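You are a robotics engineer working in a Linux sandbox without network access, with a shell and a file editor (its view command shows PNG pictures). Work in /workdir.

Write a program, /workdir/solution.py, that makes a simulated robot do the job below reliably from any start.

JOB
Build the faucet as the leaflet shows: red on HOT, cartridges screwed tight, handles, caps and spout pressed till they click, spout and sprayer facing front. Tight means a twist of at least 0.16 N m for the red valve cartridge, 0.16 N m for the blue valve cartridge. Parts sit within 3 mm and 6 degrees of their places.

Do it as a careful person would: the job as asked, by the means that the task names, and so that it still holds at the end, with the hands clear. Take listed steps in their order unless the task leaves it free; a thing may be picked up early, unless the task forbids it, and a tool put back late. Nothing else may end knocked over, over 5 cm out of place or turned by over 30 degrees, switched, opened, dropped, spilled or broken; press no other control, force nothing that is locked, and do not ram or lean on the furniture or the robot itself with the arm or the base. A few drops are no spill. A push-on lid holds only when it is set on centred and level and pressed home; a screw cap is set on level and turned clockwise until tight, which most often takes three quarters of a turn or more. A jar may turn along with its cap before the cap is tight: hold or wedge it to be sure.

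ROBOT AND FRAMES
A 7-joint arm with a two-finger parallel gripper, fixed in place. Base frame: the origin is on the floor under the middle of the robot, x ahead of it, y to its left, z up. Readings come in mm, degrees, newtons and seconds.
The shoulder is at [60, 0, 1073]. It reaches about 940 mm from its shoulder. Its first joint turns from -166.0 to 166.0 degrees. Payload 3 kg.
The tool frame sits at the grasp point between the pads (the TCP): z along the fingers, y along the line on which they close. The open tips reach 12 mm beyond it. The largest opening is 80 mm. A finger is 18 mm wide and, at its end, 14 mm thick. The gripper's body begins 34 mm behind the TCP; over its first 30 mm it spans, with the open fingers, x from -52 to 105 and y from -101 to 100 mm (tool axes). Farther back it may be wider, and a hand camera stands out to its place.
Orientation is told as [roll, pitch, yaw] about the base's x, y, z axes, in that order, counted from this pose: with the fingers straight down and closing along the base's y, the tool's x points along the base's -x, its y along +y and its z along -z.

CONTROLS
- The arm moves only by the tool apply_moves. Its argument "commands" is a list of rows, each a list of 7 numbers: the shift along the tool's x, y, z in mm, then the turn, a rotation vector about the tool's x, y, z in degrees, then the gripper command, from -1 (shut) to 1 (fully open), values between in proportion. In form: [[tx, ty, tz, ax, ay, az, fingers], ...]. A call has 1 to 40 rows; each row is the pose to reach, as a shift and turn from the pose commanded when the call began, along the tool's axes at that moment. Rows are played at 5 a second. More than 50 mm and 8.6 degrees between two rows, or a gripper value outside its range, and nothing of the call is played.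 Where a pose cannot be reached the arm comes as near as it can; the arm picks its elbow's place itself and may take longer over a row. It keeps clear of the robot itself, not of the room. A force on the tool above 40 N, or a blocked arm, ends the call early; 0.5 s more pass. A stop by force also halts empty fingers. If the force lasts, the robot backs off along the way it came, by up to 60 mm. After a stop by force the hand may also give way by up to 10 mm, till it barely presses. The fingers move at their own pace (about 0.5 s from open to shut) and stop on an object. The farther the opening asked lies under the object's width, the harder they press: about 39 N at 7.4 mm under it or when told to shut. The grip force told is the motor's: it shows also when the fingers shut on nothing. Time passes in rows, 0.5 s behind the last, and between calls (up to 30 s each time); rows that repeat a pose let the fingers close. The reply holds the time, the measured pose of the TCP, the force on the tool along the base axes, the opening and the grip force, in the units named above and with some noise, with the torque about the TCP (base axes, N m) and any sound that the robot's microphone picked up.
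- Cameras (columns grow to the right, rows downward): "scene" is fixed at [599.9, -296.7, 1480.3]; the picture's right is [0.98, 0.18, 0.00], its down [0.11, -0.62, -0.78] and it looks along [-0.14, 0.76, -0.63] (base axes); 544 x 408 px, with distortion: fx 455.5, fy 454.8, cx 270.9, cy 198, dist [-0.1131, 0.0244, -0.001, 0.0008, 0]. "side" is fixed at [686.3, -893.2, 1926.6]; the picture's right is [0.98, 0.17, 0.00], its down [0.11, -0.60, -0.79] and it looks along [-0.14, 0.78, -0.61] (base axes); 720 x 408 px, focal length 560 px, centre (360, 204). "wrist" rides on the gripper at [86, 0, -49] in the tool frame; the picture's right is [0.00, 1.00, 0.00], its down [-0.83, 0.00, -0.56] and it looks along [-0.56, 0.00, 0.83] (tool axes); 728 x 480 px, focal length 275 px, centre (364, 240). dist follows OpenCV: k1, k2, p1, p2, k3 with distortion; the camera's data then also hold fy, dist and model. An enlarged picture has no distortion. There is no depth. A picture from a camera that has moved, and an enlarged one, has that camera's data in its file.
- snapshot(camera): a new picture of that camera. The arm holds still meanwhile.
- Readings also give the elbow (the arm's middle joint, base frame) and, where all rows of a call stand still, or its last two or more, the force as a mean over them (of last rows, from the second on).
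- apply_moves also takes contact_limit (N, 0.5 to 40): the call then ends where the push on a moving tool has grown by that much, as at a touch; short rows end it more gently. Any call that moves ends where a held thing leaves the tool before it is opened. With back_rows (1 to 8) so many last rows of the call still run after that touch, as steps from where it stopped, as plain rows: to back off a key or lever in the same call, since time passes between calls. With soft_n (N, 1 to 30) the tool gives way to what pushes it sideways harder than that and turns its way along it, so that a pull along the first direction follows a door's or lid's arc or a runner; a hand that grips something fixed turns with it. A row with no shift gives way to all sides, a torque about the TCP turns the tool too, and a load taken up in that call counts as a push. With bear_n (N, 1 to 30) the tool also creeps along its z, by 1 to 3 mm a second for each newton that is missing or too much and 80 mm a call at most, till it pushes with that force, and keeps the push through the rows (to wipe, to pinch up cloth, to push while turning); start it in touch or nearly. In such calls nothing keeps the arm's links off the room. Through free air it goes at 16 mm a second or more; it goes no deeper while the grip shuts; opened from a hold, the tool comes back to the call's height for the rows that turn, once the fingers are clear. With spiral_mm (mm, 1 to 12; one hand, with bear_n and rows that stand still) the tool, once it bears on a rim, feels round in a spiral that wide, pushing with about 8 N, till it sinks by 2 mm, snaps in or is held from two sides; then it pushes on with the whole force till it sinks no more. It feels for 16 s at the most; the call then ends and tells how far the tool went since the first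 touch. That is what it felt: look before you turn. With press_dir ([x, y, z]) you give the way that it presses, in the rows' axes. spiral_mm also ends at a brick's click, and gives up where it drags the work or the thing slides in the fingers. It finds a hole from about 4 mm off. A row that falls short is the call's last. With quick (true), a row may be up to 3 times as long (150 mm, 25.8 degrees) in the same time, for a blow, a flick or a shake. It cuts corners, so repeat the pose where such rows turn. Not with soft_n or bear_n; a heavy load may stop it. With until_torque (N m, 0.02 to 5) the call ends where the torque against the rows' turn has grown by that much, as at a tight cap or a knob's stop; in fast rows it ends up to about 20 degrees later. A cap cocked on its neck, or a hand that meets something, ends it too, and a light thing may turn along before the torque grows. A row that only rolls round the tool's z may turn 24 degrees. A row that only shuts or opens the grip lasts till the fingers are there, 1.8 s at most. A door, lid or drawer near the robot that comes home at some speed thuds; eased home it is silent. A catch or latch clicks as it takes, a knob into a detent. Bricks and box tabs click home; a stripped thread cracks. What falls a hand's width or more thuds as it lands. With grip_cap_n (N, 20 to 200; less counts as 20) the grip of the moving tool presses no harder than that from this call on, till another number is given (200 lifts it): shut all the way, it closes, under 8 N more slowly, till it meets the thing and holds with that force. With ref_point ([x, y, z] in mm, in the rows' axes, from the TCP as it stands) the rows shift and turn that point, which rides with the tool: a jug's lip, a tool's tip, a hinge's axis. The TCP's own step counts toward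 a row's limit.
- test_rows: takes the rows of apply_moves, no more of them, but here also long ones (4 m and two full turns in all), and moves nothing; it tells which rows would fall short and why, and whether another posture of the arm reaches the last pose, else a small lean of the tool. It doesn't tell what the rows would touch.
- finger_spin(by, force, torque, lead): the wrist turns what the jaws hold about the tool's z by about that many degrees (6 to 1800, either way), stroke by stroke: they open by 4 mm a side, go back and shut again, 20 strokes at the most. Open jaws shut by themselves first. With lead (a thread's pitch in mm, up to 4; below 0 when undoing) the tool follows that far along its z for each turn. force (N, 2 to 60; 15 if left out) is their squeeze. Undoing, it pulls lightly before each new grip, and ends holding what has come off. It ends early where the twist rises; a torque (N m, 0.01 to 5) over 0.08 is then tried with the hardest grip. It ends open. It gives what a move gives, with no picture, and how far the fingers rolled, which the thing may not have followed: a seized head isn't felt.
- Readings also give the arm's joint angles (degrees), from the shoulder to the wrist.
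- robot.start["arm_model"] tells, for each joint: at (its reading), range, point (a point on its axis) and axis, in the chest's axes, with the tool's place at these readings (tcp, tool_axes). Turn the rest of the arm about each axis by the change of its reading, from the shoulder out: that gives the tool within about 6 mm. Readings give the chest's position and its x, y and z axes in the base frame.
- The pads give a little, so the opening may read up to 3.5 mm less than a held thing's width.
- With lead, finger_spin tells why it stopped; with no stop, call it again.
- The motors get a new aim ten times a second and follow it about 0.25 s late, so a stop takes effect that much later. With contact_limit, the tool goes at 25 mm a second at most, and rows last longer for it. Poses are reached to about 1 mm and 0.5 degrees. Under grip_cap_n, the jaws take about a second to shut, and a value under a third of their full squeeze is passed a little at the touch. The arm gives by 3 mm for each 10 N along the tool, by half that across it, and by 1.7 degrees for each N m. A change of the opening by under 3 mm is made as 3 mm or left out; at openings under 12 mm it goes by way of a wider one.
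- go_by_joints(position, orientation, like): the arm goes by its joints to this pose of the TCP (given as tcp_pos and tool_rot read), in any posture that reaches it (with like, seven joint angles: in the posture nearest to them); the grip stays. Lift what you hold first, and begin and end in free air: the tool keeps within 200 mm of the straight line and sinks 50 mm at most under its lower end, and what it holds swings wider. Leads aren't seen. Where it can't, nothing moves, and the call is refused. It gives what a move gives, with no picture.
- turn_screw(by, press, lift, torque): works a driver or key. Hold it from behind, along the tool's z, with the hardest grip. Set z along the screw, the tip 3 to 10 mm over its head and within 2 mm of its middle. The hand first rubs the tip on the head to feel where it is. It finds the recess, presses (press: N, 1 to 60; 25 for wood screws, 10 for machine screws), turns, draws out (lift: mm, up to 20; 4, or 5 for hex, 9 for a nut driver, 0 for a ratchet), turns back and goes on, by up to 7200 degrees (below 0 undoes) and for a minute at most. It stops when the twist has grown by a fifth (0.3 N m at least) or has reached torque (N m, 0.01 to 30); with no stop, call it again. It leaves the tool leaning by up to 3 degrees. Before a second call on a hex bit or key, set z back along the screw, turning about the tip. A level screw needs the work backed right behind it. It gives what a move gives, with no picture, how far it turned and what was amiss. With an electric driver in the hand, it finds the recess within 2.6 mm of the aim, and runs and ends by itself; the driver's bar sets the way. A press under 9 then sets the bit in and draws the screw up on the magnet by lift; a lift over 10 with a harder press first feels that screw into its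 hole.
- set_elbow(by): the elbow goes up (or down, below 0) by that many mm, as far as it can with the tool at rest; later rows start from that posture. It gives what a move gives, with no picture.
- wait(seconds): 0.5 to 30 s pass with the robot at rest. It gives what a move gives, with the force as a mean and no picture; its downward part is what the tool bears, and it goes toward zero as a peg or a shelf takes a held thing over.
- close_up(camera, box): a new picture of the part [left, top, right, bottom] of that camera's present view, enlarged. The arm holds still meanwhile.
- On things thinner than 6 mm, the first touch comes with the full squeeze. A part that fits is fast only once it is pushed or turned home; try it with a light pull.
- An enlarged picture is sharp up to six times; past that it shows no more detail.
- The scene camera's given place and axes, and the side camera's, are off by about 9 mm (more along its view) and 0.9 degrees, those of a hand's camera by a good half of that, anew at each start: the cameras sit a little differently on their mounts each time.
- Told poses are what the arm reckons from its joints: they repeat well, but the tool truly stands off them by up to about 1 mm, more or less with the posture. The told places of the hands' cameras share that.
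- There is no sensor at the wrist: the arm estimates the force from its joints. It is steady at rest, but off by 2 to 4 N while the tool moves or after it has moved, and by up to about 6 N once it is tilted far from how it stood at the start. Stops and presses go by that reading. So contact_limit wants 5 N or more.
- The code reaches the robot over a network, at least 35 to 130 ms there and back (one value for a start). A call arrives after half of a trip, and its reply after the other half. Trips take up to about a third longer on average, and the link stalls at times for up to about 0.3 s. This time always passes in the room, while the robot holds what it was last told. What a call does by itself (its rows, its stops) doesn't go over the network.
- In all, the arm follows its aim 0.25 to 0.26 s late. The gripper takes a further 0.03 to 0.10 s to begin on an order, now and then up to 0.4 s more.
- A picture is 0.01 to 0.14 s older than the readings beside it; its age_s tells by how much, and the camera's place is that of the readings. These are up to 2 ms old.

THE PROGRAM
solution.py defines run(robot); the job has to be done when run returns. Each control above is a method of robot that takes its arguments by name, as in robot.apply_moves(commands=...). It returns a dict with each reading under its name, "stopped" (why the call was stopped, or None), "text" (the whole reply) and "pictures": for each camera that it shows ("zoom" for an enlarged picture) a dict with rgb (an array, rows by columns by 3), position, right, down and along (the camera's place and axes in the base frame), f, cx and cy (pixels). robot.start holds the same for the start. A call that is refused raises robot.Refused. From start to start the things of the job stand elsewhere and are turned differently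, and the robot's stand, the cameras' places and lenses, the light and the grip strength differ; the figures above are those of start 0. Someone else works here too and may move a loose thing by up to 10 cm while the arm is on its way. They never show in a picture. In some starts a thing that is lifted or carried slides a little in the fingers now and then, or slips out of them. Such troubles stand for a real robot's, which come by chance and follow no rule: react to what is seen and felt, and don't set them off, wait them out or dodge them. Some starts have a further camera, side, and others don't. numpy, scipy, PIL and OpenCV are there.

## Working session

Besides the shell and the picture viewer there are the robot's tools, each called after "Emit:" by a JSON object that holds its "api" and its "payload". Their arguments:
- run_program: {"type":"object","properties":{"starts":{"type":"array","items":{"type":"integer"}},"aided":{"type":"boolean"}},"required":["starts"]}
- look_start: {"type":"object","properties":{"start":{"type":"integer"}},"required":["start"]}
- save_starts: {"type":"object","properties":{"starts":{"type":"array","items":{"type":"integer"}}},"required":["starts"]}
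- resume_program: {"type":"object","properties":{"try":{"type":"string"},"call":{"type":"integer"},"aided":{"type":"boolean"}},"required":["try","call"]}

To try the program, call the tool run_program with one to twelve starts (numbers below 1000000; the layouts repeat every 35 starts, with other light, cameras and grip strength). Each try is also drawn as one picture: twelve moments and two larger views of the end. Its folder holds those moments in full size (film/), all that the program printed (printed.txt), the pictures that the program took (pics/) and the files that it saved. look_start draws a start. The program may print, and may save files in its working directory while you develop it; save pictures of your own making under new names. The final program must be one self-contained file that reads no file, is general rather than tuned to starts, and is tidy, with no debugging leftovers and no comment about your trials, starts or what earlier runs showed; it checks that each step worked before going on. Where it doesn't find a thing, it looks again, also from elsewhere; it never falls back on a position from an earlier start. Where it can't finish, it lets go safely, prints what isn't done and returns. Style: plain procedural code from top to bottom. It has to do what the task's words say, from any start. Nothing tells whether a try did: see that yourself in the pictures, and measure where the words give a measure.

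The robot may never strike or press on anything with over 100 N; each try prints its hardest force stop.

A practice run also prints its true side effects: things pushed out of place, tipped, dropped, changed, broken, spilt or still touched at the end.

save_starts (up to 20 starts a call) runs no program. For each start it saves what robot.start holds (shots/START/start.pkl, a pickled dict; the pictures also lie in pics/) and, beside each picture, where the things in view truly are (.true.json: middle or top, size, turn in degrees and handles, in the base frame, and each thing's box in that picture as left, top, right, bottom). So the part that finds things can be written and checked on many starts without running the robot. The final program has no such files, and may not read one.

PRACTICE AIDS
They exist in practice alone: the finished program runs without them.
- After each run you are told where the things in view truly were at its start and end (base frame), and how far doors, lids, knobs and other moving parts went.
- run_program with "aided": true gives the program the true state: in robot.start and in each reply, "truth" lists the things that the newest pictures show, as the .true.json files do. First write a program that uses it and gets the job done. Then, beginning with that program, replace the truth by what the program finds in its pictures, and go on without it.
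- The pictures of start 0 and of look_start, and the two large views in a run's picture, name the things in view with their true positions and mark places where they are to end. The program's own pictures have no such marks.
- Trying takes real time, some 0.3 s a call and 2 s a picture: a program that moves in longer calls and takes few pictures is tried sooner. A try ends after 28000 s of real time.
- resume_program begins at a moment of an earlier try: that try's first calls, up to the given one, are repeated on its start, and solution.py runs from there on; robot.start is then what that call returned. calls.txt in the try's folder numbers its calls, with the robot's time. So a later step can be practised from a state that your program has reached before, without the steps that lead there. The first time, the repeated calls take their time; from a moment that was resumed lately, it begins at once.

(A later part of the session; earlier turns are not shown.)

```bash
cd /workdir && cat src/d_move.py src/e_look.py
```

```text
# ---------------------------------------------------------------- moving the hand
# A job is a dict with the robot, its last readings and all that is known of the kit.

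def note(job, reply):
    rot = Rotation.from_euler('xyz', reply['tool_rot'], degrees=True).as_matrix() @ TOOL_DOWN
    job.update(reading=reply, tool=(np.array(reply['tcp_pos'], float), rot))
    job['snaps'] += sum('snap' in line or 'click' in line for line in reply['text'].splitlines() if line.startswith('heard'))


def call(job, control, **arguments):
    """Runs a control and tells why it stopped early, if it did."""
    reply = getattr(job['robot'], control)(**arguments)
    note(job, reply)
    log_call(job, control, arguments)  # dev
    if job['held'] and reply['grip_width'] < 3:
        name, job['held'] = job['held']['kind']['name'], None
        raise Trouble(f'the {name} slipped out of the fingers')
    return reply['stopped']


def play(job, poses, **options):
    """Moves the tool through poses, one a row, and tells why it stopped early, if it did."""
    while poses:
        rows = []
        for pose in poses[:40]:
            shift, rot = chain(inverse(job['tool']), pose)
            if np.linalg.norm(turn_of(rot)) > 150:
                break
            rows.append([*shift, *turn_of(rot), job['opening'] / 40 - 1])
        stopped = call(job, 'apply_moves', commands=np.array(rows).tolist(), **options)
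        if stopped or 'bear_n' in options:
            return stopped
        if 'out of reach' in job['reading']['text'] and max(apart(job['tool'], poses[len(rows) - 1])) > 3:
            raise Trouble('the arm fell short')
        poses = poses[len(rows):]
        poses = line(job['tool'], poses[0], 32) + poses[1:] if poses else []
    return None


def apart(a, b):
    """The distance and the angle between two poses."""
    return np.linalg.norm(a[0] - b[0]), np.linalg.norm(turn_of(a[1].T @ b[1]))


def line(start, goal, step):
    distance, angle = apart(start, goal)
    shares = np.linspace(0, 1, 2 + int(max(distance / step, angle / 7.5)))[1:]
    return [(start[0] + share * (goal[0] - start[0]), start[1] @ turn(share * turn_of(start[1].T @ goal[1]))) for share in shares]


def follow(job, poses, **options):
    stopped = play(job, poses, **options)
    if stopped:
        raise Trouble(f'the hand was stopped: {stopped}')


def go(job, pose, step=15, **options):
    follow(job, line(job['tool'], pose, step), **options)


def close_in(job, goal, point, **options):
    """Comes down to goal, steering so that a point in the tool's frame comes in on its line.

    A joint shows its play whenever it turns round, so the hand keeps sinking while it is steered.
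    """
    go(job, shifted(goal, 18 * UP), 8, **options)
    for left in np.arange(12, -1, -1.5):
        miss = point_of(goal, point) - point_of(job['tool'], point)
        if left < 12 and np.hypot(*miss[:2]) < 0.35:
            return go(job, shifted(job['tool'], miss[2] * UP), 3, **options)
        go(job, shifted(job['tool'], miss * [0.6, 0.6, 1] + left * UP), 3, **options)
    return None


def set_fingers(job, opening):
    if opening != job['opening']:
        job['opening'] = opening
        play(job, [job['tool']] * 2)


def bear(job, force, rows, **options):
    """Pushes straight down with a force for a while, then eases off."""
    play(job, [job['tool']] * rows, bear_n=force, press_dir=(-job['tool'][1][2]).tolist(), **options)
    pushed = job['tool']
    play(job, [shifted(pushed, 0.3 * (force - 3) * UP)] * 2)
    return pushed


def assembly(job):
    """The body's shape with all that is built on it."""
    return BODY + [piece for kind, x in job['built'] for piece in moved(kind['shape'], [x, 0, kind['home']])]


def obstacles(job, but=()):
    """All known blocks; the first two are the board and the table."""
    blocks = board_blocks(job['board'], job['rear']) if job['board'] else []
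    blocks += body_blocks(assembly(job), job['body']) if job['body'] else []
    return blocks + [each for thing in job['things'] if not any(thing is other for other in but)
                     for each in blocks_of(thing['kind']['shape'], thing['pose'])]


def load_balls(job):
    """Balls round the hand and what it holds, in the tool's frame."""
    if not job['held']:
        return hand_balls(job['opening'])
    points = point_of(job['held']['pose'], skin(job['held']['kind']['shape'], 3, 6, 25)[:, :3])
    return np.vstack([hand_balls(job['reading']['grip_width']), np.c_[points, np.full(len(points), 4)]])


def raise_elbow(job):
    """Brings the elbow back over the line from the shoulder to the wrist, where the planning expects it."""
    wrist = postures(job['tool'][0][None], job['tool'][1][None])[0][0, 0]
    aside = (job['reading']['elbow'] - SHOULDER) @ unit(np.cross(UP, wrist - SHOULDER))
    log('   elbow aside', round(aside)) if abs(aside) > 60 else 0  # dev
    if abs(aside) > 60:
        call(job, 'set_elbow', by=150)


def travel(job, goal):
    follow(job, plan_route(job['tool'], job['reading']['joint angles'][6], goal, load_balls(job), obstacles(job)))
    raise_elbow(job)
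# ---------------------------------------------------------------- looking

def look(job, point=None, size=0, name='wrist'):
    """A view of a camera without the hand, enlarged to a ball round a point if one is given."""
    lens = job['lenses'][name]
    if point is None:
        picture = job['robot'].snapshot(camera=name)['pictures'][name]
    else:
        place, rot = chain(job['tool'] if name == 'wrist' else (np.zeros(3), np.eye(3)), lens['pose'])
        pixel, depth = project(dict(lens, place=place, axes=rot.T), point)
        half = np.clip(size * lens['f'] / depth * lens['frame'] / lens['frame'][1], lens['frame'] / 12, lens['frame'] / 2)
        pixel = np.clip(pixel, half, lens['frame'] - half)
        box = np.round(np.r_[pixel - half, pixel + half]).astype(int).tolist()
        picture = job['robot'].close_up(camera=name, box=box)['pictures']['zoom']
    balls = hand_balls(job['reading']['grip_width']) + [0, 0, 0, 0.7 if name == 'wrist' else 3]
    fingers, palm = balls[:-len(PALM)], balls[-len(PALM):]
    groups = [fingers[(fingers[:, 1] * side > 0) & (abs(fingers[:, 2] - z) < 16)] for side in (1, -1) for z in (0, -25)]
    groups += [palm[palm[:, 2] > -100], palm[palm[:, 2] < -100]] if name != 'wrist' else []
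    groups = [np.c_[point_of(job['tool'], group[:, :3]), group[:, 3]] for group in groups]
    return screened(dict(make_view(picture, lens['mount']), tool=job['tool']), groups)


def viewpoints(job, point, size, but=()):
    """Two tool poses from which the hand camera sees a ball round a point from different sides."""
    eye, axes = job['lenses']['wrist']['pose']
    poses, costs = [], []
    for yaw in range(-90, 181, 30):
        for tilt in (0, -15):
            for distance in np.array([125, 180, 250, 330]) + 1.2 * size:
                for off in (0, 18):
                    rot = pointing(bearing_of(point) + yaw, tilt)
                    poses.append((point - rot @ (eye + distance * turn([0, off, 0]) @ axes[:, 2]), rot))
                    costs.append(0.12 * distance + 0.03 * abs(yaw) + 0.2 * off)
    blocks = obstacles(job, but)
    costs = costs + 2 * strain_of(poses, load_balls(job) + [0, 0, 0, 12], obstacles(job))
    rays = np.array([point_of(pose, eye) for pose in poses]) - point
    if but:
        sight = point + rays[:, None] * np.linspace(0.2, 1, 16)[:, None]
        costs += np.maximum(25 - gaps(sight, blocks[2:]).min(1), 0)
    first = costs.argmin()
    second = (costs + np.maximum(50 - np.array([angle_between(ray, rays[first]) for ray in rays]), 0)).argmin()
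    if not np.isfinite(costs[first]):
        raise Trouble('there is no place to look from')
    return [poses[first], poses[second]]


def look_round(job, point, size, but=()):
    views = []
    for pose in viewpoints(job, point, size, but):
        travel(job, pose)
        views.append(look(job, point, size + 22))
    return views


def scan(job, stations):
    """Whole views from stations (bearing, radius, height, tilt), raised where something is in the way."""
    views = []
    for bearing, radius, height, tilt in stations:
        poses = [(at_bearing(bearing, radius - lift / 3, height + lift), pointing(bearing, tilt)) for lift in (0, 50, 100, 170)]
        free = np.isfinite(strain_of(poses, load_balls(job) + [0, 0, 0, 20], obstacles(job)))
        if free.any():
            travel(job, poses[free.argmax()])
            views.append(behind(look(job), [in_hand(job)] if job['held'] else []))
    return views


def in_hand(job):
    return dict(job['held'], pose=chain(job['tool'], job['held']['pose']))


def calibrate(job, body):
    """Fits the hand camera's mount, and the body with it, to close views from several sides; None if they disagree."""
    post = point_of(body, (POST, 0, 45))
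    views = []
    for yaw, tilt, height in ((-90, 0, 150), (-30, -25, 140), (0, 20, 230), (40, -20, 200), (90, 15, 140)):
        radius = min(radius_of(post) - 20, 700 - 3 * max(tilt, 0))
        rot = pointing(bearing_of(post) + yaw, tilt)
        high, low = ((at_bearing(bearing_of(post), radius, body[0][2] + z), rot) for z in (290, height))
        for pose in (shifted(job['tool'], (high[0][2] - job['tool'][0][2]) * UP), high, low):
            travel(job, pose)
        views.append(look(job, post, 120))
    go(job, high, 32)
    pose, score = fit(BODY, body, views, (8, 8, 8, 0, 0, 2), (12, 10, 8, 5, 3, 2, 1.2, 1), mount_slack=(6, 6, 6, 0.6, 0.6, 0.6))
    log('calibrate', pose[0].round(1), round(score, 2), views[0]['mount'].round(2))  # dev
    return pose if score > 0.35 else None


def first_look(job):
    """Finds the body and the board on the table that the scene camera looks at, and calibrates the hand camera."""
    place, rot = job['lenses']['scene']['pose']
    bearing = bearing_of(place + rot[:, 2] * (750 - place[2]) / rot[2, 2])
    set_fingers(job, 80)
    go(job, shifted(job['tool'], max(1110 - job['tool'][0][2], 0) * UP), 32)
    for offset, radius in ((0, 390), (12, 480), (-45, 420), (45, 420)):
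        job['lenses']['wrist']['mount'][:] = 0
        frame = at_bearing(bearing + offset, 620, 750), yawed(bearing + offset - 90)
        views = scan(job, [(bearing + offset + side, radius, 1110, -5) for side in (-30, -5, 20)])
        body = find_body(views, frame, BODY)
        body = body and calibrate(job, body)
        if body:
            views += scan(job, far_stations(body))
            # The brass parts look alike from both ends; the holder and the dots tell which way round the body is.
            job['body'] = max((body, chain(body, (np.array([2. * POST, 0, 0]), yawed(180)))),
                              key=lambda pose: fit(BODY, pose, views, (0,) * 6, (3,))[1])
            job['board'] = find_board(views, job['body'])
            return views
    raise Trouble('the faucet body is not to be seen')


def far_stations(body):
    return [(bearing_of(body[0]) + side, min(radius_of(body[0]), 680) - 30, 1060, 0) for side in (20, 0, -20)]


def list_parts(job, views, refuted=()):
    """Replaces the list of loose things by what the views show, but for finds that a closer look has refuted."""
    wanted = [kind for kind, _ in STEPS[len(job['built']):]]
    if job['held']:
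        del wanted[[kind is job['held']['kind'] for kind in wanted].index(True)]
    levels = (-3,) if job['surveys'] == 0 else (-12, 0, 22, 36)
    kept = [thing for thing in job['things'] if still_there(thing, views)]
    volume = carve(views, shifted(job['board'], 40 * job['board'][1][:, 1]), 580, 272, np.arange(-12, 228, LAYER))
    blank(volume, body_blocks(assembly(job), job['body']))
    job['things'] = find_parts(views, volume, wanted, kept, refuted, levels)
    job['surveys'] += 1
    log_things(job)  # dev


def survey(job, refuted=()):
    """Looks over the whole board again, each time from somewhat different places."""
    bearing = bearing_of(job['board'][0]) + (0, 9, -9)[job['surveys'] % 3]
    stations = [(bearing + side, (390, 450, 420)[job['surveys'] % 3], 1090, 0) for side in (-32, 0, 32)]
    if not job['held']:
        set_fingers(job, 80)
    views = scan(job, stations + far_stations(job['body']))
    body, score = fit(assembly(job), job['body'], views, (1, 1, 0, 0, 0, 0.3), (4, 3))
    if score < 0.35 or max(apart(body, job['body'])) > 2:
        body = find_body(views, job['board'], assembly(job))
        if body is None:
            raise Trouble('the faucet body is not to be seen')
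        job['body'] = np.r_[body[0][:2], job['body'][0][2]], body[1]
        list_parts(job, views, refuted)
        measure_body(job)
    else:
        list_parts(job, views, refuted)


def firm_shape(job):
    """The assembly with edges only on the parts that have no play."""
    return BODY + [piece for kind, x in job['built']
                   for piece in moved(plain(kind['shape']) if kind['joint'] == 'loose' else kind['shape'], [x, 0, kind['home']])]


def measure_body(job):
    """Corrects the body's pose from close views of both its ends."""
    views = [view for x in (HOT, COLD) for view in look_round(job, point_of(job['body'], (x, 0, 60)), 70)]
    views = [behind(view, [dict(job['held'], pose=chain(view['tool'], job['held']['pose']))]) for view in views] if job['held'] else views
    job['body'], score = fit(firm_shape(job), job['body'], views, (5, 5, 0, 0, 0, 2), (6, 4, 3, 2, 1.2))
    log('measure_body', job['body'][0].round(1), round(score, 2))  # dev


def unhidden(job, view, thing):
    depth = project(view, middle_of(thing))[1]
    return behind(view, [other for other in job['things'] if other is not thing
                         and project(view, point_of(other['pose'], other['kind']['skin']))[1].mean() < depth])


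def fit_loose(kind, views, guesses):
    """The best fit of a loose part from the guesses, with its score."""
    best = guesses[0], 0
    for guess in guesses:
        if best[1] < 0.75:
            best = max(best, refit(kind, guess, views, (9, 6, 4, 2.5, 1.5)), key=lambda found: found[1])
    pose, score = best
    if kind['round']:
        middle, axis = point_of(pose, kind['middle']), pose[1][:, 2]
        if angle_between(axis, UP) < 12:
            flat = fit(kind['shape'], (middle - kind['middle'], np.eye(3)), views, (3, 3, 3, 0, 0, 0), (3, 2, 1.5))
            pose, score = flat if flat[1] > score - 0.06 else best
        # With one of its cross axes level, a round part offers grasps whose fingers are level too.
        axis = pose[1][:, 2]
        level = unit(np.cross(UP, axis if abs(axis[2]) < 0.999 else pose[0] - SHOULDER))
        level = unit(level - axis * (level @ axis))
        pose = pose[0], np.array([np.cross(level, axis), level, axis]).T
    return pose, score


def inspect(job, thing):
    """Corrects a loose thing's pose from two close views, and tells whether it is there and no other kind of part."""
    kind, middle = thing['kind'], middle_of(thing)
    set_fingers(job, 80)
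    views = [unhidden(job, view, thing) for view in look_round(job, middle, kind['size'], [thing])]
    rots = [rot for way in (True, False) for rot, _ in stances_of(kind, way)] if kind['round'] else []
    rots += [yawed(yaw) @ turn([0, 28, 0]) for yaw in range(0, 360, 90)] if kind['round'] else []
    pose, score = fit_loose(kind, views, [thing['pose']] + [(middle - rot @ kind['middle'], rot) for rot in rots])
    log_fit(job, 'inspect', dict(thing, pose=pose), views, score, pose[1][:, 2].round(2))  # dev
    for rival in {each['name']: each for each, _ in STEPS if each is not kind and abs(each['width'] - kind['width']) < 2}.values():
        guesses = [(point_of(pose, kind['middle']) - rot @ rival['middle'], rot) for rot in [pose[1]] + rots[:1 if score > 0.6 else None]]
        log('   rival', rival['name'], round(fit_loose(rival, views, guesses)[1], 2)) if kind['round'] and rival['round'] else 0  # dev
        if kind['round'] and rival['round'] and fit_loose(rival, views, guesses)[1] > score + 0.03:
            return False
    thing['pose'] = pose if score > 0.36 else thing['pose']
    return score > 0.36


def confirm(job, thing):
    """Checks in a new view that the thing is still where it was seen."""
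    kind = thing['kind']
    view = unhidden(job, look(job, middle_of(thing), kind['size'] + 15), thing)
    pose, score = fit(kind['shape'], thing['pose'], [view], (1.5, 1.5, 0.5, 1, 1, 1), (4, 2.5, 1.5), kind['middle'])
    log_fit(job, 'confirm', dict(thing, pose=pose), [view], score)  # dev
    if score < 0.25 or np.linalg.norm(point_of(pose, kind['middle']) - middle_of(thing)) > 3.5:
        raise Trouble(f"the {kind['name']} is no longer where it was seen")


def measure_hold(job, views):
    """Corrects the pose of the held part in the hand; it may have slid or swung between the pads."""
    held, tool = job['held'], job['tool']
    kind = held['kind']
    slack = (2, 0.3, 2, 0.7, 3, 0.7) if kind['round'] else (2, 0.4, 2, 2, 3, 1.5)
    down = unit(-tool[1][2] * [1, 0, 1])
    slides = [0 * down, 7 * down, 14 * down, 21 * down, 6 * down[::-1] * [1, 0, -1], 6 * down[::-1] * [-1, 0, 1]]
    best = held['pose'], 0
    for slide, tilt in [(slide, tilt) for tilt in (0, 10, -10, 25, -25, 45, -45) for slide in slides]:
        if best[1] < 0.8 * held['score']:
            guess = chain(tool, chain((slide, turn([0, tilt if kind['round'] else tilt / 2, 0])), held['pose']))
            reaches = (6, 4, 2.5, 1.5, 1, 0.8) if kind['size'] > 20 else (3, 2, 1.5, 1, 0.8)
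            pose, score = fit(kind['shape'], guess, views, slack, reaches, inverse(held['pose'])[0], tool[1])
            score -= 0.1 * any((*slide, tilt)) + 0.1 * apart(chain(inverse(tool), pose), held['pose'])[1] / kind['size']
            best = max(best, (chain(inverse(tool), pose), score), key=lambda found: found[1])
    log('   hold moved', np.round(apart(best[0], held['pose']), 1))  # dev
    if best[1] > 0.2:
        held.update(pose=best[0], score=min(best[1], 0.7))
    log_fit(job, 'hold', in_hand(job), views, best[1])  # dev


def measure_site(job, view, x):
    """Corrects the body's position from a close view of one of its places, and tells whether it shows there."""
    shape = [piece for piece in firm_shape(job) if piece['at'][0] == x]
    pose, score = fit(shape, job['body'], [view], (1.5, 1.5, 0, 0, 0, 0), (4, 2.5, 1.5, 1, 0.8))
    log('   site moved', (pose[0] - job['body'][0]).round(2), round(score, 2))  # dev
    log_view('site', shape, pose, [view])  # dev
    there = score > 0.25 and apart(pose, job['body'])[0] < 4
    job['body'] = pose if there else job['body']
    return there


def scene_views(job, point):
    """An enlarged view of the scene camera, aligned on the body, or none where the body doesn't show well."""
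    view = look(job, point, 170, 'scene')
    score = fit(firm_shape(job), job['body'], [behind(view, [in_hand(job)])], (0,) * 6, (4, 3, 2, 1.5),
                mount_slack=(2, 2, 2, 0.1, 0.1, 0.1))[1]
    log('   scene', round(score, 2))  # dev
    return [view] if score > 0.35 else []


def seated(job, thing, x, height):
    """Whether a close view shows the part upright at its place on the body, at a height and facing front."""
    kind = thing['kind']
    home = chain(job['body'], (np.array([x, 0, height]), np.eye(3)))
    shape = kind['shape'] + moved(plain([piece for piece in assembly(job) if piece['at'][0] == x]), [-x, 0, -height])
    views = [look(job, point_of(home, kind['middle']), kind['size'] + 15)]
    for wide in (False, True):
        views += look_round(job, point_of(home, kind['middle']), kind['size']) if wide else []
        pose, score = fit(shape, home, views, (0.7, 0.7, 3, 1, 1, 3), (5, 3, 2, 1.2))
        off, rot = chain(inverse(home), pose)
        log_fit(job, 'seated', dict(thing, pose=pose), views, score, off.round(1), turn_of(rot).round(1))  # dev
        tilt = angle_between(rot[:, 2], UP) if kind['round'] else apart(pose, home)[1]
        if score > (0.15 if wide and kind['joint'] == 'loose' else 0.3) and np.hypot(*off[:2]) < 2.8 and abs(off[2]) < 2.6 and tilt < 5:
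            return True
    return False
```

```bash
cd /workdir && cat src/f_job.py src/z_dev.py dev/s.py dev/ed.py
```

```text
# ---------------------------------------------------------------- handling parts

def locate(job, kind, x):
    """The loose part of a kind that is nearest to its place, freshly seen."""
    refuted = []
    for tries in range(6):
        if tries:
            survey(job, refuted[-2:])
        things = [thing for thing in job['things'] if thing['kind'] is kind]
        thing = min(things, key=lambda each: np.linalg.norm(each['pose'][0] - point_of(job['body'], (x, 0, 0))), default=None)
        if thing and not inspect(job, thing):
            job['things'] = [other for other in job['things'] if other is not thing]
            refuted.append(thing)
        elif thing:
            job['rear'] = max(REAR, point_of(chain(inverse(job['board']), thing['pose']), kind['skin'])[:, 1].max() + 8)
            foot = point_of(inverse(job['body']), thing['pose'][0])
            thing['on_body'] = np.hypot(foot[0] - x, foot[1]) < 8 and thing['pose'][1][2, 2] > 0.9
            thing['rise'] = max(kind['hover'] - foot[2], 12) if thing['on_body'] else 50
            return thing
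    raise Trouble(f"the {kind['name']} is not to be seen")


def in_stand(job, thing):
    return not thing['kind']['round'] and thing['pose'][1][2, 2] > 0.98 and thing['pose'][0][2] < job['board'][0][2] + 10


def spare_sites(job, kind, x, blocks):
    """Where a part can be left to be taken anew."""
    turned = [] if kind['round'] else [home_site(kind, job['body'], x, yaw) for yaw in range(30, 360, 30)]
    return turned + board_sites(kind, job['board'], blocks)


def plan_direct(job, thing, x, blocks, whim=0):
    return plan_move(thing, [home_site(thing['kind'], job['body'], x)], blocks, whim)


def plan_step(job, thing, x, whim):
    """How to take a part to its place: at once, or else by way of a pose in which it is taken anew."""
    kind, blocks = thing['kind'], obstacles(job, [thing])
    plans = [plan_direct(job, thing, x, blocks, whim)]
    if plans[0]['cost'] > 140 + whim:
        plans.append(plan_move(thing, spare_sites(job, kind, x, blocks), blocks, whim, home_site(kind, job['body'], x)))
        if in_stand(job, thing):
            plans.append(plan_swing(thing, blocks, lambda pose: 30 + plan_direct(job, dict(thing, pose=pose), x, blocks)['cost']))
    return min(plans, key=lambda plan: plan['cost'])


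def take(job, thing, grasp):
    """Grips a thing and lifts it. Gives False, with the hand free again, if it sits fast on the body."""
    kind = thing['kind']
    goal = chain(thing['pose'], grasp['pose'])
    set_fingers(job, grasp['width'] + 2 * GAP)
    travel(job, backed(goal, APPROACH))
    confirm(job, thing)
    go(job, backed(goal, 30), 8)
    go(job, goal, 4, contact_limit=9)
    confirm(job, thing)
    set_fingers(job, 0)
    if not (grasp['width'] - 5 if grasp['exact'] else 5) < job['reading']['grip_width'] < grasp['width'] + 5:
        raise Trouble(f"the fingers did not close on the {kind['name']}")
    place, rot = chain(inverse(job['tool']), thing['pose'])
    if kind['round'] and grasp['exact']:
        level = swing(rot[:, 2], rot[:, 2] * [1, 0, 1])
        place, rot = level @ place * [1, 0, 1], level @ rot
    job['things'] = [other for other in job['things'] if other is not thing]
    job['held'] = dict(grasp, kind=kind, pose=(place, rot), score=0.6)
    if thing['on_body'] and play(job, line(job['tool'], shifted(job['tool'], 6 * UP), 0.6), contact_limit=9):
        release(job)
        return False
    go(job, shifted(goal, thing['rise'] * UP), 8)
    if grasp['exact']:
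        measure_hold(job, [look(job, middle_of(in_hand(job)) - 8 * UP, kind['size'] + 16)])
    return True


def release(job):
    """Opens the fingers and draws them off the part."""
    thing = dict(in_hand(job), rise=50)
    job['held'] = None
    job['things'].append(thing)
    set_fingers(job, thing['width'] + 2 * GAP)
    go(job, backed(job['tool'], APPROACH), 10)


def placing(job, site, spins):
    """The best tool pose that has the held part at a site, with its cost; a round part may be spun about its axis."""
    kind, (place, rot) = job['held']['kind'], site['pose']
    rots = [rot]
    if kind['round']:
        now = in_hand(job)['pose'][1]
        rots = [turn(spin * rot[:, 2]) @ swing(now[:, 2], rot[:, 2]) @ now for spin in spins]
    poses = [chain((place, each), inverse(job['held']['pose'])) for each in rots]
    places, rots = (np.array([pose[i] for pose in poses]) for i in (0, 1))
    costs = stop_costs(job['held']['width'], places, rots, site['hover'], obstacles(job))
    return poses[costs.argmin()], costs.min()


def bring(job, site, extra):
    """Carries the held part over a site, extra higher than it is aimed from. Gives the tool pose at which it would rest there."""
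    goal, cost = placing(job, site, range(0, 360, 5))
    log('   placing cost', np.round(cost), 'lean', round(angle_between(goal[1][:, 2], -UP)))  # dev
    if not np.isfinite(cost):
        raise Trouble(f"the {job['held']['kind']['name']} can't be put down as it is held")
    travel(job, shifted(goal, (site['hover'] + extra) * UP))
    return goal


def aim(job, site):
    """Lines the held part up over its place on the body by sight, and gives the tool pose at which it has slid down."""
    kind = job['held']['kind']
    on_body = chain(inverse(job['body']), site['pose'])
    for _ in range(6):
        foot = in_hand(job)['pose'][0]
        views = [look(job, (middle_of(in_hand(job)) + foot) / 2 - 14 * UP, max(kind['size'] + 12, 46))]
        found = measure_site(job, behind(views[0], [in_hand(job)]), site['x']) or body_stays(job)
        if found:
            measure_hold(job, views + (scene_views(job, foot) if kind is SPOUT else []))
        else:
            draw_back(job)
            survey(job)
        site['pose'] = chain(job['body'], on_body)
        goal, cost = placing(job, site, [0])
        hover = shifted(goal, site['hover'] * UP)
        distance, angle = apart(hover, job['tool'])
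        log('   aim', round(distance, 1), round(angle, 1), np.round(cost))  # dev
        if not found or angle > 6 or not np.isfinite(cost):
            bring(job, site, 0)
        elif distance > 4:
            go(job, hover, 8)
        else:
            return goal
    raise Trouble(f"the {kind['name']} could not be lined up")


def body_stays(job):
    """Whether a whole view shows the body where it is thought to be."""
    pose, score = fit(assembly(job), job['body'], [behind(look(job), [in_hand(job)])], (1, 1, 0, 0, 0, 0.3), (4, 3, 2))
    log('   body stays', round(score, 2), np.round(apart(pose, job['body']), 1))  # dev
    return score > 0.3 and max(apart(pose, job['body'])) < 2


def lower(job, goal, site, feel):
    """Lets the held part down till it touches, feeling for the fit if told to, and tells whether it slid to its rest."""
    def height():
        return job['tool'][0][2] - goal[0][2]

    def sink():
        heights = [height()]
        while heights[-1] > -4:
            heights.append(heights[-1] - (1 if heights[-1] < 3 or heights[-1] > site['entry'] - 3 else 2.5))
        log('   miss', (point_of(job['tool'], job['held']['pose'][0]) - point_of(goal, job['held']['pose'][0]))[:2].round(1))  # dev
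        play(job, [shifted(job['tool'], (each - heights[0]) * UP) for each in heights[1:]], contact_limit=6)
        log('   sunk to', round(height(), 1), 'of', round(site['entry'], 1))  # dev

    close_in(job, shifted(goal, (site['entry'] + 3) * UP), job['held']['pose'][0])
    sink()
    if feel and height() > max(site['entry'] - 3, 2.5):
        bear(job, 6, 3, spiral_mm=1.5 + feel)
        sink()
    if 2 < height() < site['entry'] - 3:
        bear(job, 9, 12, soft_n=4)
        log('   borne to', round(height(), 1))  # dev
    return height() < 2.5


def put(job, site):
    """Sets the held part at a site, presses it till it clicks where it has to, and lets go. Tells whether it clicked."""
    kind = job['held']['kind']
    if site['x'] is None:
        goal = bring(job, site, 0)
        play(job, line(job['tool'], shifted(goal, -5 * UP), 1.5), contact_limit=6)
        release(job)
        return False
    # The hand comes in high, as the part may have slid down in the fingers on the way.
    bring(job, site, 14)
    for tries in range(5):
        goal = aim(job, site)
        job['snaps'] = 0
        if lower(job, goal, site, tries + 1 if kind['round'] else max(tries - 1, 0)):
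            for force in (16, 24, 30, 30) if site['final'] and kind['joint'] == 'click' else ():
                if not job['snaps']:
                    bear(job, force, 10)
            release(job)
            return job['snaps'] > 0
        go(job, shifted(job['tool'], (goal[0][2] + site['hover'] - job['tool'][0][2]) * UP), 6)
    raise Trouble(f"the {kind['name']} would not go down")


def screw(job, kind, x):
    """Turns a cartridge that stands in its seat till it is tight."""
    place = point_of(job['body'], kind['middle'] + [x, 0, kind['rest'] + 3])
    goal = place, pointing(bearing_of(place))
    set_fingers(job, kind['width'] + 2 * GAP)
    travel(job, backed(goal, APPROACH))
    close_in(job, goal, np.zeros(3), contact_limit=9)
    tight = 0
    for _ in range(6):
        if tight < 2:
            tight = tight + 1 if 'torque asked' in str(call(job, 'finger_spin', by=1200, force=15, torque=0.25, lead=2)) else 0
    job['opening'] = job['reading']['grip_width']
    go(job, backed(job['tool'], APPROACH), 10)
    return tight == 2


def make_room(job, thing, x):
    """Swings the spout round in its stand where that eases the way to a thing, and tells whether it did."""
    spout = next((other for other in job['things'] if other['kind'] is SPOUT and in_stand(job, other)), None)
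    if spout is None or spout is thing:
        return False
    others = obstacles(job, [thing, spout])

    def hardship(pose):
        blocks = others + (blocks_of(SPOUT['shape'], pose) if pose else [])
        by_stages = 130 + min(take_costs(grip, thing, blocks).min() for grip in grips_of(thing['kind']))
        return min(plan_direct(job, thing, x, blocks)['cost'], by_stages)

    now = hardship(spout['pose'])
    if not hardship(None) < now - 80:
        return False
    spout = locate(job, SPOUT, POST)
    if not any(other is thing for other in job['things']):
        return True
    blocks = obstacles(job, [spout])
    plan = plan_swing(spout, blocks, lambda pose: hardship(pose)
                      + 0.2 * min(plan_direct(job, dict(spout, pose=pose), POST, blocks)['cost'], 160))
    log('   room', now, plan['cost'])  # dev
    if plan['cost'] < now:
        swivel(job, spout, plan)
    return plan['cost'] < now


def swivel(job, thing, plan):
    """Swings a tall part round in its stand."""
    log('   SWING', thing['kind']['name'], plan['angle'], round(plan['cost']))  # dev
    thing['rise'] = SWING_RISE
    take(job, thing, plan['grasp'])
    follow(job, [swung(job['tool'], plan['pivot'], angle) for angle in np.linspace(0, plan['angle'], 40)])
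    play(job, line(job['tool'], shifted(job['tool'], -(SWING_RISE + 4) * UP), 1), contact_limit=6)
    release(job)


def set_aside(job):
    """Puts the held part down where it does no harm."""
    kind = job['held']['kind']
    x = next(x for each, x in STEPS[len(job['built']):] + STEPS if each is kind)
    sites = spare_sites(job, kind, x, obstacles(job))
    put(job, min(sites, key=lambda site: site['cost'] + placing(job, site, range(0, 360, 15))[1]))


def draw_back(job):
    """Takes the hand straight up out of the kit, if need be with a lean towards the robot."""
    if not job['held']:
        set_fingers(job, max(job['opening'], min(job['reading']['grip_width'] + 2 * GAP, 80)))
    for rise in (60, 60, 60, 60):
        place, rot = job['tool']
        radius = min(radius_of(place), max(radius_of(place) - 25, 620))
        goal = at_bearing(bearing_of(place), radius if place[2] > job['board'][0][2] + 110 else radius_of(place), place[2] + rise), rot
        if place[2] < job['board'][0][2] + 260 and np.isfinite(strain_of([goal], load_balls(job), [])[0]):
            go(job, goal, 12)


def recover(job):
    """After trouble: looks at the board anew and frees the hand."""
    draw_back(job)
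    survey(job)
    if job['held']:
        set_aside(job)


def build(job, kind, x):
    """Does one step of the leaflet and checks it."""
    why, failures = None, 0
    for _ in range(12):
        try:
            if why:
                recover(job)
                why = None
            thing = locate(job, kind, x)
            plan = plan_step(job, thing, x, 10 * failures)
            if plan['cost'] > 160 and make_room(job, thing, x):
                continue
            if not np.isfinite(plan['cost']):
                raise Trouble(f"the hand has no way to move the {kind['name']}")
            if 'angle' in plan:
                swivel(job, thing, plan)
                continue
            log_plan(thing, plan)  # dev
            fast = put(job, plan['site']) if take(job, thing, plan['grasp']) else True
            if not plan['site']['final']:
                continue
            if kind['joint'] == 'thread':
                fast = (fast or seated(job, thing, x, kind['rest'])) and screw(job, kind, x)
            if (fast or kind['joint'] == 'loose') and seated(job, thing, x, kind['home']):
                job['things'].pop()
                job['built'].append((kind, x))
                return
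            raise Trouble(f"the {kind['name']} is not home")
        except Trouble as trouble:
            log('TROUBLE', trouble)  # dev
            why, failures = trouble, failures + 1
    raise why or Trouble(f"the {kind['name']} did not get to its place")


# ---------------------------------------------------------------- the job

def new_job(robot):
    job = dict(robot=robot, held=None, body=None, board=None, things=[], built=[], lenses={}, snaps=0, surveys=0, rear=REAR,
               opening=min(robot.start['grip_width'], 80))
    note(job, robot.start)
    for name in ('wrist', 'scene'):
        view = make_view(robot.start['pictures'][name], np.zeros(6))
        pose = view['place'], view['axes'].T
        job['lenses'][name] = dict(pose=chain(inverse(job['tool']), pose) if name == 'wrist' else pose, f=view['f'],
                                   middle=view['middle'], mount=view['mount'], frame=np.array(view['clear'].shape[::-1]))
    return job


def align_scene_camera(job):
    view = look(job, point_of(job['body'], (0, 0, 45)), 170, 'scene')
    lens = job['lenses']['scene']
    fits = []
    for shift in [(x, y) for x in (0, -24, 24) for y in (0, -24, 24)]:
        lens['mount'][:] = *shift, 0, 0, 0, 0
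        score = fit(BODY, job['body'], [view], (0,) * 6, (18, 14, 10, 6, 4, 2), mount_slack=(8, 8, 12, 0.9, 0.9, 0.9))[1]
        fits.append((score, lens['mount'].tolist()))
    lens['mount'][:] = max(fits)[1]
    log('scene', round(max(fits)[0], 2), lens['mount'].round(1))  # dev


def let_go(job):
    """Ends with nothing in the hand and the hand clear of the kit."""
    try:
        if job['held']:
            draw_back(job)
            set_aside(job)
    except Trouble:
        if job['held']:
            play(job, line(job['tool'], shifted(job['tool'], -300 * UP), 4), contact_limit=7)
            release(job)
    set_fingers(job, max(job['opening'], 40))
    bearing = bearing_of(job['tool'][0])
    travel(job, (at_bearing(bearing, 420, 1120), pointing(bearing)))


def run(robot):
    job = new_job(robot)
    try:
        list_parts(job, first_look(job))
        align_scene_camera(job)
        for kind, x in STEPS:
            log('=====', kind['name'], x, job['reading']['clock'])  # dev
            build(job, kind, x)
    except (Trouble, robot.Refused) as why:
        print(f'Stopped: {why}. Not done:', ', '.join(kind['name'] for kind, _ in STEPS[len(job['built']):]))
    try:
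        let_go(job)
    except (Trouble, robot.Refused) as why:
        print(f'The hand could not be drawn clear: {why}.')
import time as _time, pickle as _pickle, traceback as _tb
_LOG = open('log.txt', 'w'); _N = [0]; _T0 = _time.process_time()
def log(*a):
    print(*a, file=_LOG); _LOG.flush()
def log_call(job, control, arguments):
    r = job['reading']
    ex = [l for l in r['text'].split('\n') if l.split(':')[0] not in ('clock','tcp_pos','tool_rot','contact_force','torque','grip_width','finger_force','elbow','chest position','chest axes','joint angles','mean force',"joints allow a turn about the tool's z of", 'stopped')]
    m = postures(job['tool'][0][None], job['tool'][1][None])
    log('      .', control[:5], len(arguments.get('commands', [])), {k: v for k, v in arguments.items() if k not in ('commands', 'press_dir')} or '', 't', r['clock'], r['tcp_pos'], 'F', r['contact_force'], 'w', r['grip_width'],
        'j', np.round(r['joint angles']).astype(int), np.round([m[2][0], m[3][0], m[4][0]]).astype(int), r['stopped'] or '', ex or '')
def log_view(tag, shape, pose, views):
    ims = []
    for v in views:
        im = np.clip(v['rgb'] * 1.15, 0, 255).astype(np.uint8); im[v['clear'] == 0] //= np.array([1, 2, 1], np.uint8)
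        pts, px, nr, mm, t = outline(shape, pose, v)
        if len(pts) >= 8:
            sh, tr = find_edges(v, px, nr, t, 1.5 / np.median(mm)); ok = (abs(sh * mm) < np.hypot(.5, .6 * mm)) & (tr > .5)
            for u, g in zip(px, ok): cv2.circle(im, tuple(np.round((u - .5) * 8).astype(int)), 16, (0, 255, 0) if g else (255, 0, 255), -1, cv2.LINE_AA, 3)
        ims.append(cv2.resize(im, (486, 320), interpolation=cv2.INTER_AREA))
    _N[0] += 1; name = 'v%03d_%s.jpg' % (_N[0], tag)
    cv2.imwrite(name, np.hstack(ims)[..., ::-1]); return name
def log_fit(job, tag, thing, views, score, *more):
    name = log_view(tag, thing['kind']['shape'], thing['pose'], views)
    log('  ', name, thing['kind']['name'], 'score %.2f' % score, 'foot', thing['pose'][0].round(1), 'tilt %.1f' % angle_between(thing['pose'][1][:, 2], UP), *more)
def log_things(job):
    log('body', job['body'][0].round(1), turn_of(job['body'][1]).round(1), 'board', job['board'][0].round(), turn_of(job['board'][1]).round(1))
    for t in job['things']: log('  thing', t['kind']['name'], middle_of(t).round(), 'tilt %.0f' % angle_between(t['pose'][1][:, 2], UP), '%.2f' % t['score'])
def log_plan(thing, plan):
    g, site = plan['grasp']['pose'], plan['site']
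    log('   PLAN', thing['kind']['name'], 'cost %.0f' % plan['cost'], 'grip', g[0].round(1), 'w%d' % plan['grasp']['width'], 'lean %.0f' % angle_between((thing['pose'][1] @ g[1])[:, 2], -UP), 'final' if site['final'] else 'stage %s %s' % (site['pose'][0].round(), turn_of(site['pose'][1]).round()))
_run = run
def run(robot):
    try:
        _run(robot)
    except Exception:
        log(_tb.format_exc()); raise
    log('END cpu', round(_time.process_time() - _T0))
import sys,glob,re,os
# compact summary of runs
for a in sys.argv[1:]:
  for d in sorted(glob.glob('/workdir/runs/%s_start*'%a.zfill(3) if a.isdigit() else '/workdir/runs/'+a),key=lambda d:int(d.split('start')[1])):
    if not os.path.exists(d+'/log.txt'): print(d,'no log'); continue
    L=open(d+'/log.txt').read().split('\n'); out=[]; step='init'; t=0; ev=[]
    def flush():
        if ev: out.append('  [%s] '%step+' | '.join(ev))
    for i,l in enumerate(L):
        s=l.strip()
        if s.startswith('====='): flush(); ev=[]; w=s.split(); step=' '.join(w[1:-1])+' L%d'%(i+1)
        elif s.startswith('.'):
            m=re.search(r' t ([\d.]+) ',s); t=m.group(1) if m else t
            for k in ('thud','crack','out of reach','blocked'):
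                if k in s: ev.append(k.upper())
        elif s.startswith('TROUBLE'): ev.append('!! '+s[8:75])
        elif s.startswith(('SWING','room')): ev.append(s[:40])
        elif s.startswith('PLAN'):
            m=re.search(r'cost (\S+) .* lean (\d+) (\w+)',s)
            if float(m.group(1))>110 or m.group(3)!='final' or int(m.group(2))>25: ev.append('plan %s c%s lean%s %s'%(s.split(' cost')[0][5:],*m.groups()))
        elif s.startswith('hold moved'):
            a_,b_=map(float,re.findall(r'[\d.]+',s))
            if a_>3.5 or b_>4: ev.append('hold %.1f/%.1f'%(a_,b_))
        elif s.startswith('v') and ' score ' in s:
            sc=float(re.search(r'score (\S+)',s).group(1)); tl=float(re.search(r'tilt (\S+)',s).group(1))
            if sc<0.42 or ('inspect' in s and tl>6): ev.append('%s %.2f t%.0f'%(s.split('.')[0],sc,tl))
        elif s.startswith('sunk'):
            if float(s.split()[2])>2.5: ev.append(s[:4]+s[7:].replace(' of ','/'))
        elif s.startswith('borne') and float(s.split()[2])>2.5: ev.append(s)
        elif s.startswith('body ') and 'stays' not in s and not step=='init': ev.append('SURVEY')
        elif s.startswith('body stays') and float(s.split()[2])<0.3: ev.append(s)
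        elif s.startswith('calibrate') and float(re.search(r'\] ([\d.]+)',s).group(1))<0.5: ev.append(s)
        elif s.startswith('scene') and float(s.split()[1])<0.4: ev.append(s[:10])
        elif s.startswith(('Traceback','File')) or 'Error' in s: ev.append(s[:110])
    flush()
    print(os.path.basename(d),'t',t,L[-2] if len(L)>1 else '',open(d+'/printed.txt').read().strip()[:200]); print('\n'.join(o[:900] for o in out)) if out else None
def sub(f,a,b):
    f='/workdir/src/'+f+'.py'; s=open(f).read(); assert s.count(a)==1,(f,a[:60],s.count(a)); open(f,'w').write(s.replace(a,b))
def func(f,name,new):
    """replace a whole top-level function"""
    import re
    f='/workdir/src/'+f+'.py'; s=open(f).read()
    m=re.search(r'^def %s\(.*?(?=^\S|\Z)'%name,s,re.S|re.M); assert m,(f,name)
    m=re.search(r'^def %s\([^\n]*\n(?:(?:[ \t][^\n]*)?\n|[ \t][^\n]*\Z)*'%name,s,re.M)
    new=new.strip('\n'); s=s[:m.start()]+(new+'\n\n\n' if new else '')+s[m.end():]
    open(f,'w').write(s.rstrip('\n')+'\n')
```

Emit:
{"api": "run_program", "payload": {"starts": [5,8,32,6,30,13]}}

```text
start 5: the program ran to its end; ended at 1007 s after 491 calls; force stops 0; side effects: none; picture: runs/021_start5/film.png
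truly, at the start (base frame, mm): faucet body middle [575.0, 48.0, 792.0], turned -90.0 degrees; valve cover middle [597.0, 462.0, 770.0], turned -161.0 degrees; valve cover middle [413.0, -264.0, 770.0], turned 132.0 degrees; spout collar middle [382.0, 248.0, 761.0], turned -60.0 degrees; side sprayer middle [629.0, -292.0, 808.0], turned -90.0 degrees; red valve cartridge middle [614.0, 288.0, 778.0], turned -90.0 degrees; red ringed handle middle [449.0, 272.0, 771.0], turned -90.0 degrees; red index cap middle [448.0, 198.0, 759.0], turned 106.0 degrees; blue valve cartridge middle [616.0, -192.0, 778.0], turned -90.0 degrees; blue ringed handle middle [451.0, -178.0, 771.0], turned -90.0 degrees; blue index cap middle [451.0, -73.0, 759.0], turned -90.0 degrees; gooseneck spout middle [592.0, 398.0, 860.0], turned -90.0 degrees; gray kit board middle [535.0, 48.0, 763.0], turned -90.0 degrees
truly, at the end (base frame, mm): faucet body middle [574.0, 48.0, 792.0], turned -90.0 degrees; valve cover middle [573.0, 183.0, 806.0], turned 138.0 degrees; valve cover middle [575.0, -17.0, 806.0], turned -138.0 degrees; spout collar middle [574.0, 82.0, 797.0], turned -64.0 degrees; side sprayer middle [567.0, -92.0, 830.0], turned -89.0 degrees; red valve cartridge middle [573.0, 183.0, 815.0], turned -129.0 degrees; red ringed handle middle [573.0, 183.0, 844.0], turned -104.0 degrees; red index cap middle [573.0, 183.0, 863.0], turned 101.0 degrees; blue valve cartridge middle [574.0, -17.0, 815.0], turned 22.0 degrees; blue ringed handle middle [574.0, -17.0, 844.0], turned -64.0 degrees; blue index cap middle [574.0, -17.0, 863.0], turned -80.0 degrees; gooseneck spout middle [517.0, 82.0, 916.0], turned -90.0 degrees; gray kit board middle [535.0, 48.0, 763.0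], turned -90.0 degrees

start 8: the program ran to its end; ended at 1050 s after 529 calls; force stops 0; side effects: none; picture: runs/021_start8/film.png
truly, at the start (base frame, mm): faucet body middle [719.0, -91.0, 792.0], turned -88.0 degrees; valve cover middle [720.0, 380.0, 766.0], turned 166.0 degrees; valve cover middle [630.0, -380.0, 770.0], turned -114.0 degrees; spout collar middle [503.0, -160.0, 761.0], turned 175.0 degrees; side sprayer middle [734.0, -394.0, 808.0], turned -91.0 degrees; red valve cartridge middle [729.0, 186.0, 778.0], turned -91.0 degrees; red ringed handle middle [564.0, 173.0, 771.0], turned -91.0 degrees; red index cap middle [573.0, 110.0, 759.0], turned -141.0 degrees; blue valve cartridge middle [743.0, -321.0, 765.0], turned -89.0 degrees; blue ringed handle middle [559.0, -277.0, 771.0], turned -91.0 degrees; blue index cap middle [563.0, -188.0, 759.0], turned -55.0 degrees; gooseneck spout middle [709.0, 297.0, 860.0], turned -91.0 degrees; gray kit board middle [646.0, -53.0, 763.0], turned -91.0 degrees
truly, at the end (base frame, mm): faucet body middle [719.0, -92.0, 792.0], turned -88.0 degrees; valve cover middle [714.0, 44.0, 806.0], turned 145.0 degrees; valve cover middle [721.0, -156.0, 806.0], turned -133.0 degrees; spout collar middle [717.0, -56.0, 797.0], turned 179.0 degrees; side sprayer middle [716.0, -231.0, 830.0], turned -88.0 degrees; red valve cartridge middle [714.0, 43.0, 815.0], turned -146.0 degrees; red ringed handle middle [714.0, 43.0, 844.0], turned -105.0 degrees; red index cap middle [714.0, 43.0, 863.0], turned -152.0 degrees; blue valve cartridge middle [721.0, -156.0, 815.0], turned 111.0 degrees; blue ringed handle middle [721.0, -156.0, 844.0], turned -75.0 degrees; blue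 index cap middle [721.0, -156.0, 863.0], turned -48.0 degrees; gooseneck spout middle [661.0, -59.0, 916.0], turned -88.0 degrees; gray kit board middle [646.0, -53.0, 763.0], turned -91.0 degrees

start 32: the program ran to its end; ended at 892 s after 437 calls; force stops 0; side effects: none; picture: runs/021_start32/film.png
truly, at the start (base frame, mm): faucet body middle [540.0, 478.0, 792.0], turned -46.0 degrees; valve cover middle [530.0, 663.0, 770.0], turned 47.0 degrees; valve cover middle [895.0, 188.0, 761.0], turned -124.0 degrees; spout collar middle [423.0, 293.0, 758.0], turned 174.0 degrees; side sprayer middle [815.0, 272.0, 808.0], turned -46.0 degrees; red valve cartridge middle [400.0, 677.0, 778.0], turned -46.0 degrees; red ringed handle middle [293.0, 551.0, 771.0], turned -46.0 degrees; red index cap middle [367.0, 476.0, 759.0], turned -46.0 degrees; blue valve cartridge middle [737.0, 335.0, 778.0], turned -46.0 degrees; blue ringed handle middle [608.0, 230.0, 771.0], turned -46.0 degrees; blue index cap middle [535.0, 305.0, 759.0], turned -46.0 degrees; gooseneck spout middle [308.0, 742.0, 860.0], turned -46.0 degrees; gray kit board middle [511.0, 450.0, 763.0], turned -46.0 degrees
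truly, at the end (base frame, mm): faucet body middle [540.0, 478.0, 792.0], turned -46.0 degrees; valve cover middle [445.0, 574.0, 806.0], turned 111.0 degrees; valve cover middle [585.0, 430.0, 806.0], turned -78.0 degrees; spout collar middle [515.0, 502.0, 797.0], turned 77.0 degrees; side sprayer middle [633.0, 372.0, 830.0], turned -46.0 degrees; red valve cartridge middle [445.0, 574.0, 815.0], turned -47.0 degrees; red ringed handle middle [445.0, 574.0, 844.0], turned -56.0 degrees; red index cap middle [445.0, 574.0, 863.0], turned -45.0 degrees; blue valve cartridge middle [585.0, 431.0, 815.0], turned -1.0 degrees; blue ringed handle middle [585.0, 431.0, 844.0], turned -31.0 degrees; blue index cap middle [585.0, 431.0, 863.0], turned -40.0 degrees; gooseneck spout middle [474.0, 463.0, 916.0], turned -46.0 degrees; gray kit board middle [512.0, 450.0, 763.0], turned -46.0 degrees

start 6: the program ran to its end; ended at 917 s after 424 calls; force stops 0; side effects: none; picture: runs/021_start6/film.png
truly, at the start (base frame, mm): faucet body middle [531.0, 484.0, 792.0], turned -45.0 degrees; valve cover middle [297.0, 843.0, 770.0], turned 98.0 degrees; valve cover middle [477.0, 280.0, 770.0], turned -157.0 degrees; spout collar middle [247.0, 463.0, 757.0], turned 84.0 degrees; side sprayer middle [808.0, 281.0, 808.0], turned -45.0 degrees; red valve cartridge middle [387.0, 659.0, 767.0], turned -112.0 degrees; red ringed handle middle [283.0, 555.0, 771.0], turned -45.0 degrees; red index cap middle [321.0, 522.0, 759.0], turned 142.0 degrees; blue valve cartridge middle [729.0, 343.0, 778.0], turned -45.0 degrees; blue ringed handle middle [607.0, 251.0, 771.0], turned 160.0 degrees; blue index cap middle [527.0, 311.0, 759.0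], turned -45.0 degrees; gooseneck spout middle [296.0, 745.0, 860.0], turned -45.0 degrees
truly, at the end (base frame, mm): faucet body middle [530.0, 484.0, 792.0], turned -45.0 degrees; valve cover middle [434.0, 580.0, 806.0], turned 78.0 degrees; valve cover middle [577.0, 438.0, 806.0], turned -147.0 degrees; spout collar middle [505.0, 509.0, 797.0], turned 176.0 degrees; side sprayer middle [624.0, 380.0, 830.0], turned -44.0 degrees; red valve cartridge middle [435.0, 580.0, 815.0], turned 160.0 degrees; red ringed handle middle [435.0, 580.0, 844.0], turned -85.0 degrees; red index cap middle [435.0, 580.0, 863.0], turned 138.0 degrees; blue valve cartridge middle [576.0, 438.0, 815.0], turned -15.0 degrees; blue ringed handle middle [576.0, 438.0, 844.0], turned 176.0 degrees; blue index cap middle [576.0, 438.0, 863.0], turned -40.0 degrees; gooseneck spout middle [465.0, 469.0, 916.0], turned -46.0 degrees; gray kit board middle [503.0, 456.0, 763.0], turned -45.0 degrees

start 30: the program ran to its end; ended at 833 s after 426 calls; force stops 0; side effects: none; picture: runs/021_start30/film.png
truly, at the start (base frame, mm): faucet body middle [402.0, 479.0, 792.0], turned -45.0 degrees; valve cover middle [162.0, 833.0, 770.0], turned 87.0 degrees; valve cover middle [759.0, 285.0, 770.0], turned -45.0 degrees; spout collar middle [555.0, 187.0, 761.0], turned -124.0 degrees; side sprayer middle [679.0, 276.0, 808.0], turned -45.0 degrees; red valve cartridge middle [260.0, 677.0, 778.0], turned -45.0 degrees; red ringed handle middle [154.0, 549.0, 771.0], turned -45.0 degrees; red index cap middle [228.0, 475.0, 759.0], turned -45.0 degrees; blue valve cartridge middle [600.0, 338.0, 778.0], turned -45.0 degrees; blue ringed handle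 middle [473.0, 232.0, 771.0], turned -45.0 degrees; blue index cap middle [426.0, 270.0, 759.0], turned 136.0 degrees; gooseneck spout middle [167.0, 740.0, 860.0], turned -45.0 degrees; gray kit board middle [373.0, 451.0, 763.0], turned -45.0 degrees
truly, at the end (base frame, mm): faucet body middle [401.0, 479.0, 792.0], turned -45.0 degrees; valve cover middle [305.0, 574.0, 806.0], turned 61.0 degrees; valve cover middle [447.0, 433.0, 806.0], turned -60.0 degrees; spout collar middle [377.0, 503.0, 797.0], turned -49.0 degrees; side sprayer middle [495.0, 375.0, 830.0], turned -45.0 degrees; red valve cartridge middle [306.0, 574.0, 815.0], turned -95.0 degrees; red ringed handle middle [306.0, 574.0, 844.0], turned -60.0 degrees; red index cap middle [306.0, 574.0, 863.0], turned -36.0 degrees; blue valve cartridge middle [447.0, 433.0, 815.0], turned 15.0 degrees; blue ringed handle middle [447.0, 433.0, 844.0], turned -9.0 degrees; blue index cap middle [447.0, 433.0, 863.0], turned 146.0 degrees; gooseneck spout middle [336.0, 463.0, 916.0], turned -45.0 degrees; gray kit board middle [374.0, 451.0, 763.0], turned -45.0 degrees

start 13: the program ran to its end; ended at 1032 s after 537 calls; force stops 0; side effects: none; picture: runs/021_start13/film.png
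truly, at the start (base frame, mm): faucet body middle [664.0, 43.0, 792.0], turned 109.0 degrees; valve cover middle [417.0, 40.0, 765.0], turned 83.0 degrees; valve cover middle [634.0, -365.0, 770.0], turned 1.0 degrees; spout collar middle [608.0, 299.0, 761.0], turned 88.0 degrees; side sprayer middle [683.0, -294.0, 808.0], turned -91.0 degrees; red valve cartridge middle [680.0, 286.0, 778.0], turned -91.0 degrees; red ringed handle middle [515.0, 273.0, 771.0], turned -91.0 degrees; red index cap middle [528.0, 189.0, 759.0], turned 103.0 degrees; blue valve cartridge middle [662.0, -163.0, 766.0], turned -23.0 degrees; blue ringed handle middle [508.0, -177.0, 771.0], turned -91.0 degrees; blue index cap middle [516.0, -119.0, 759.0], turned 59.0 degrees; gooseneck spout middle [661.0, 396.0, 860.0], turned -91.0 degrees; gray kit board middle [596.0, 47.0, 763.0], turned -91.0 degrees
truly, at the end (base frame, mm): faucet body middle [664.0, 43.0, 792.0], turned 109.0 degrees; valve cover middle [643.0, 104.0, 806.0], turned 136.0 degrees; valve cover middle [708.0, -85.0, 806.0], turned 71.0 degrees; spout collar middle [675.0, 10.0, 797.0], turned -32.0 degrees; side sprayer middle [627.0, 178.0, 830.0], turned 109.0 degrees; red valve cartridge middle [707.0, -85.0, 815.0], turned -167.0 degrees; red ringed handle middle [707.0, -85.0, 844.0], turned -141.0 degrees; red index cap middle [707.0, -85.0, 863.0], turned 72.0 degrees; blue valve cartridge middle [644.0, 104.0, 815.0], turned -58.0 degrees; blue ringed handle middle [644.0, 104.0, 844.0], turned -46.0 degrees; blue index cap middle [644.0, 104.0, 863.0], turned 83.0 degrees; gooseneck spout middle [729.0, 27.0, 916.0], turned 108.0 degrees; gray kit board middle [596.0, 47.0, 763.0], turned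 -91.0 degrees
```

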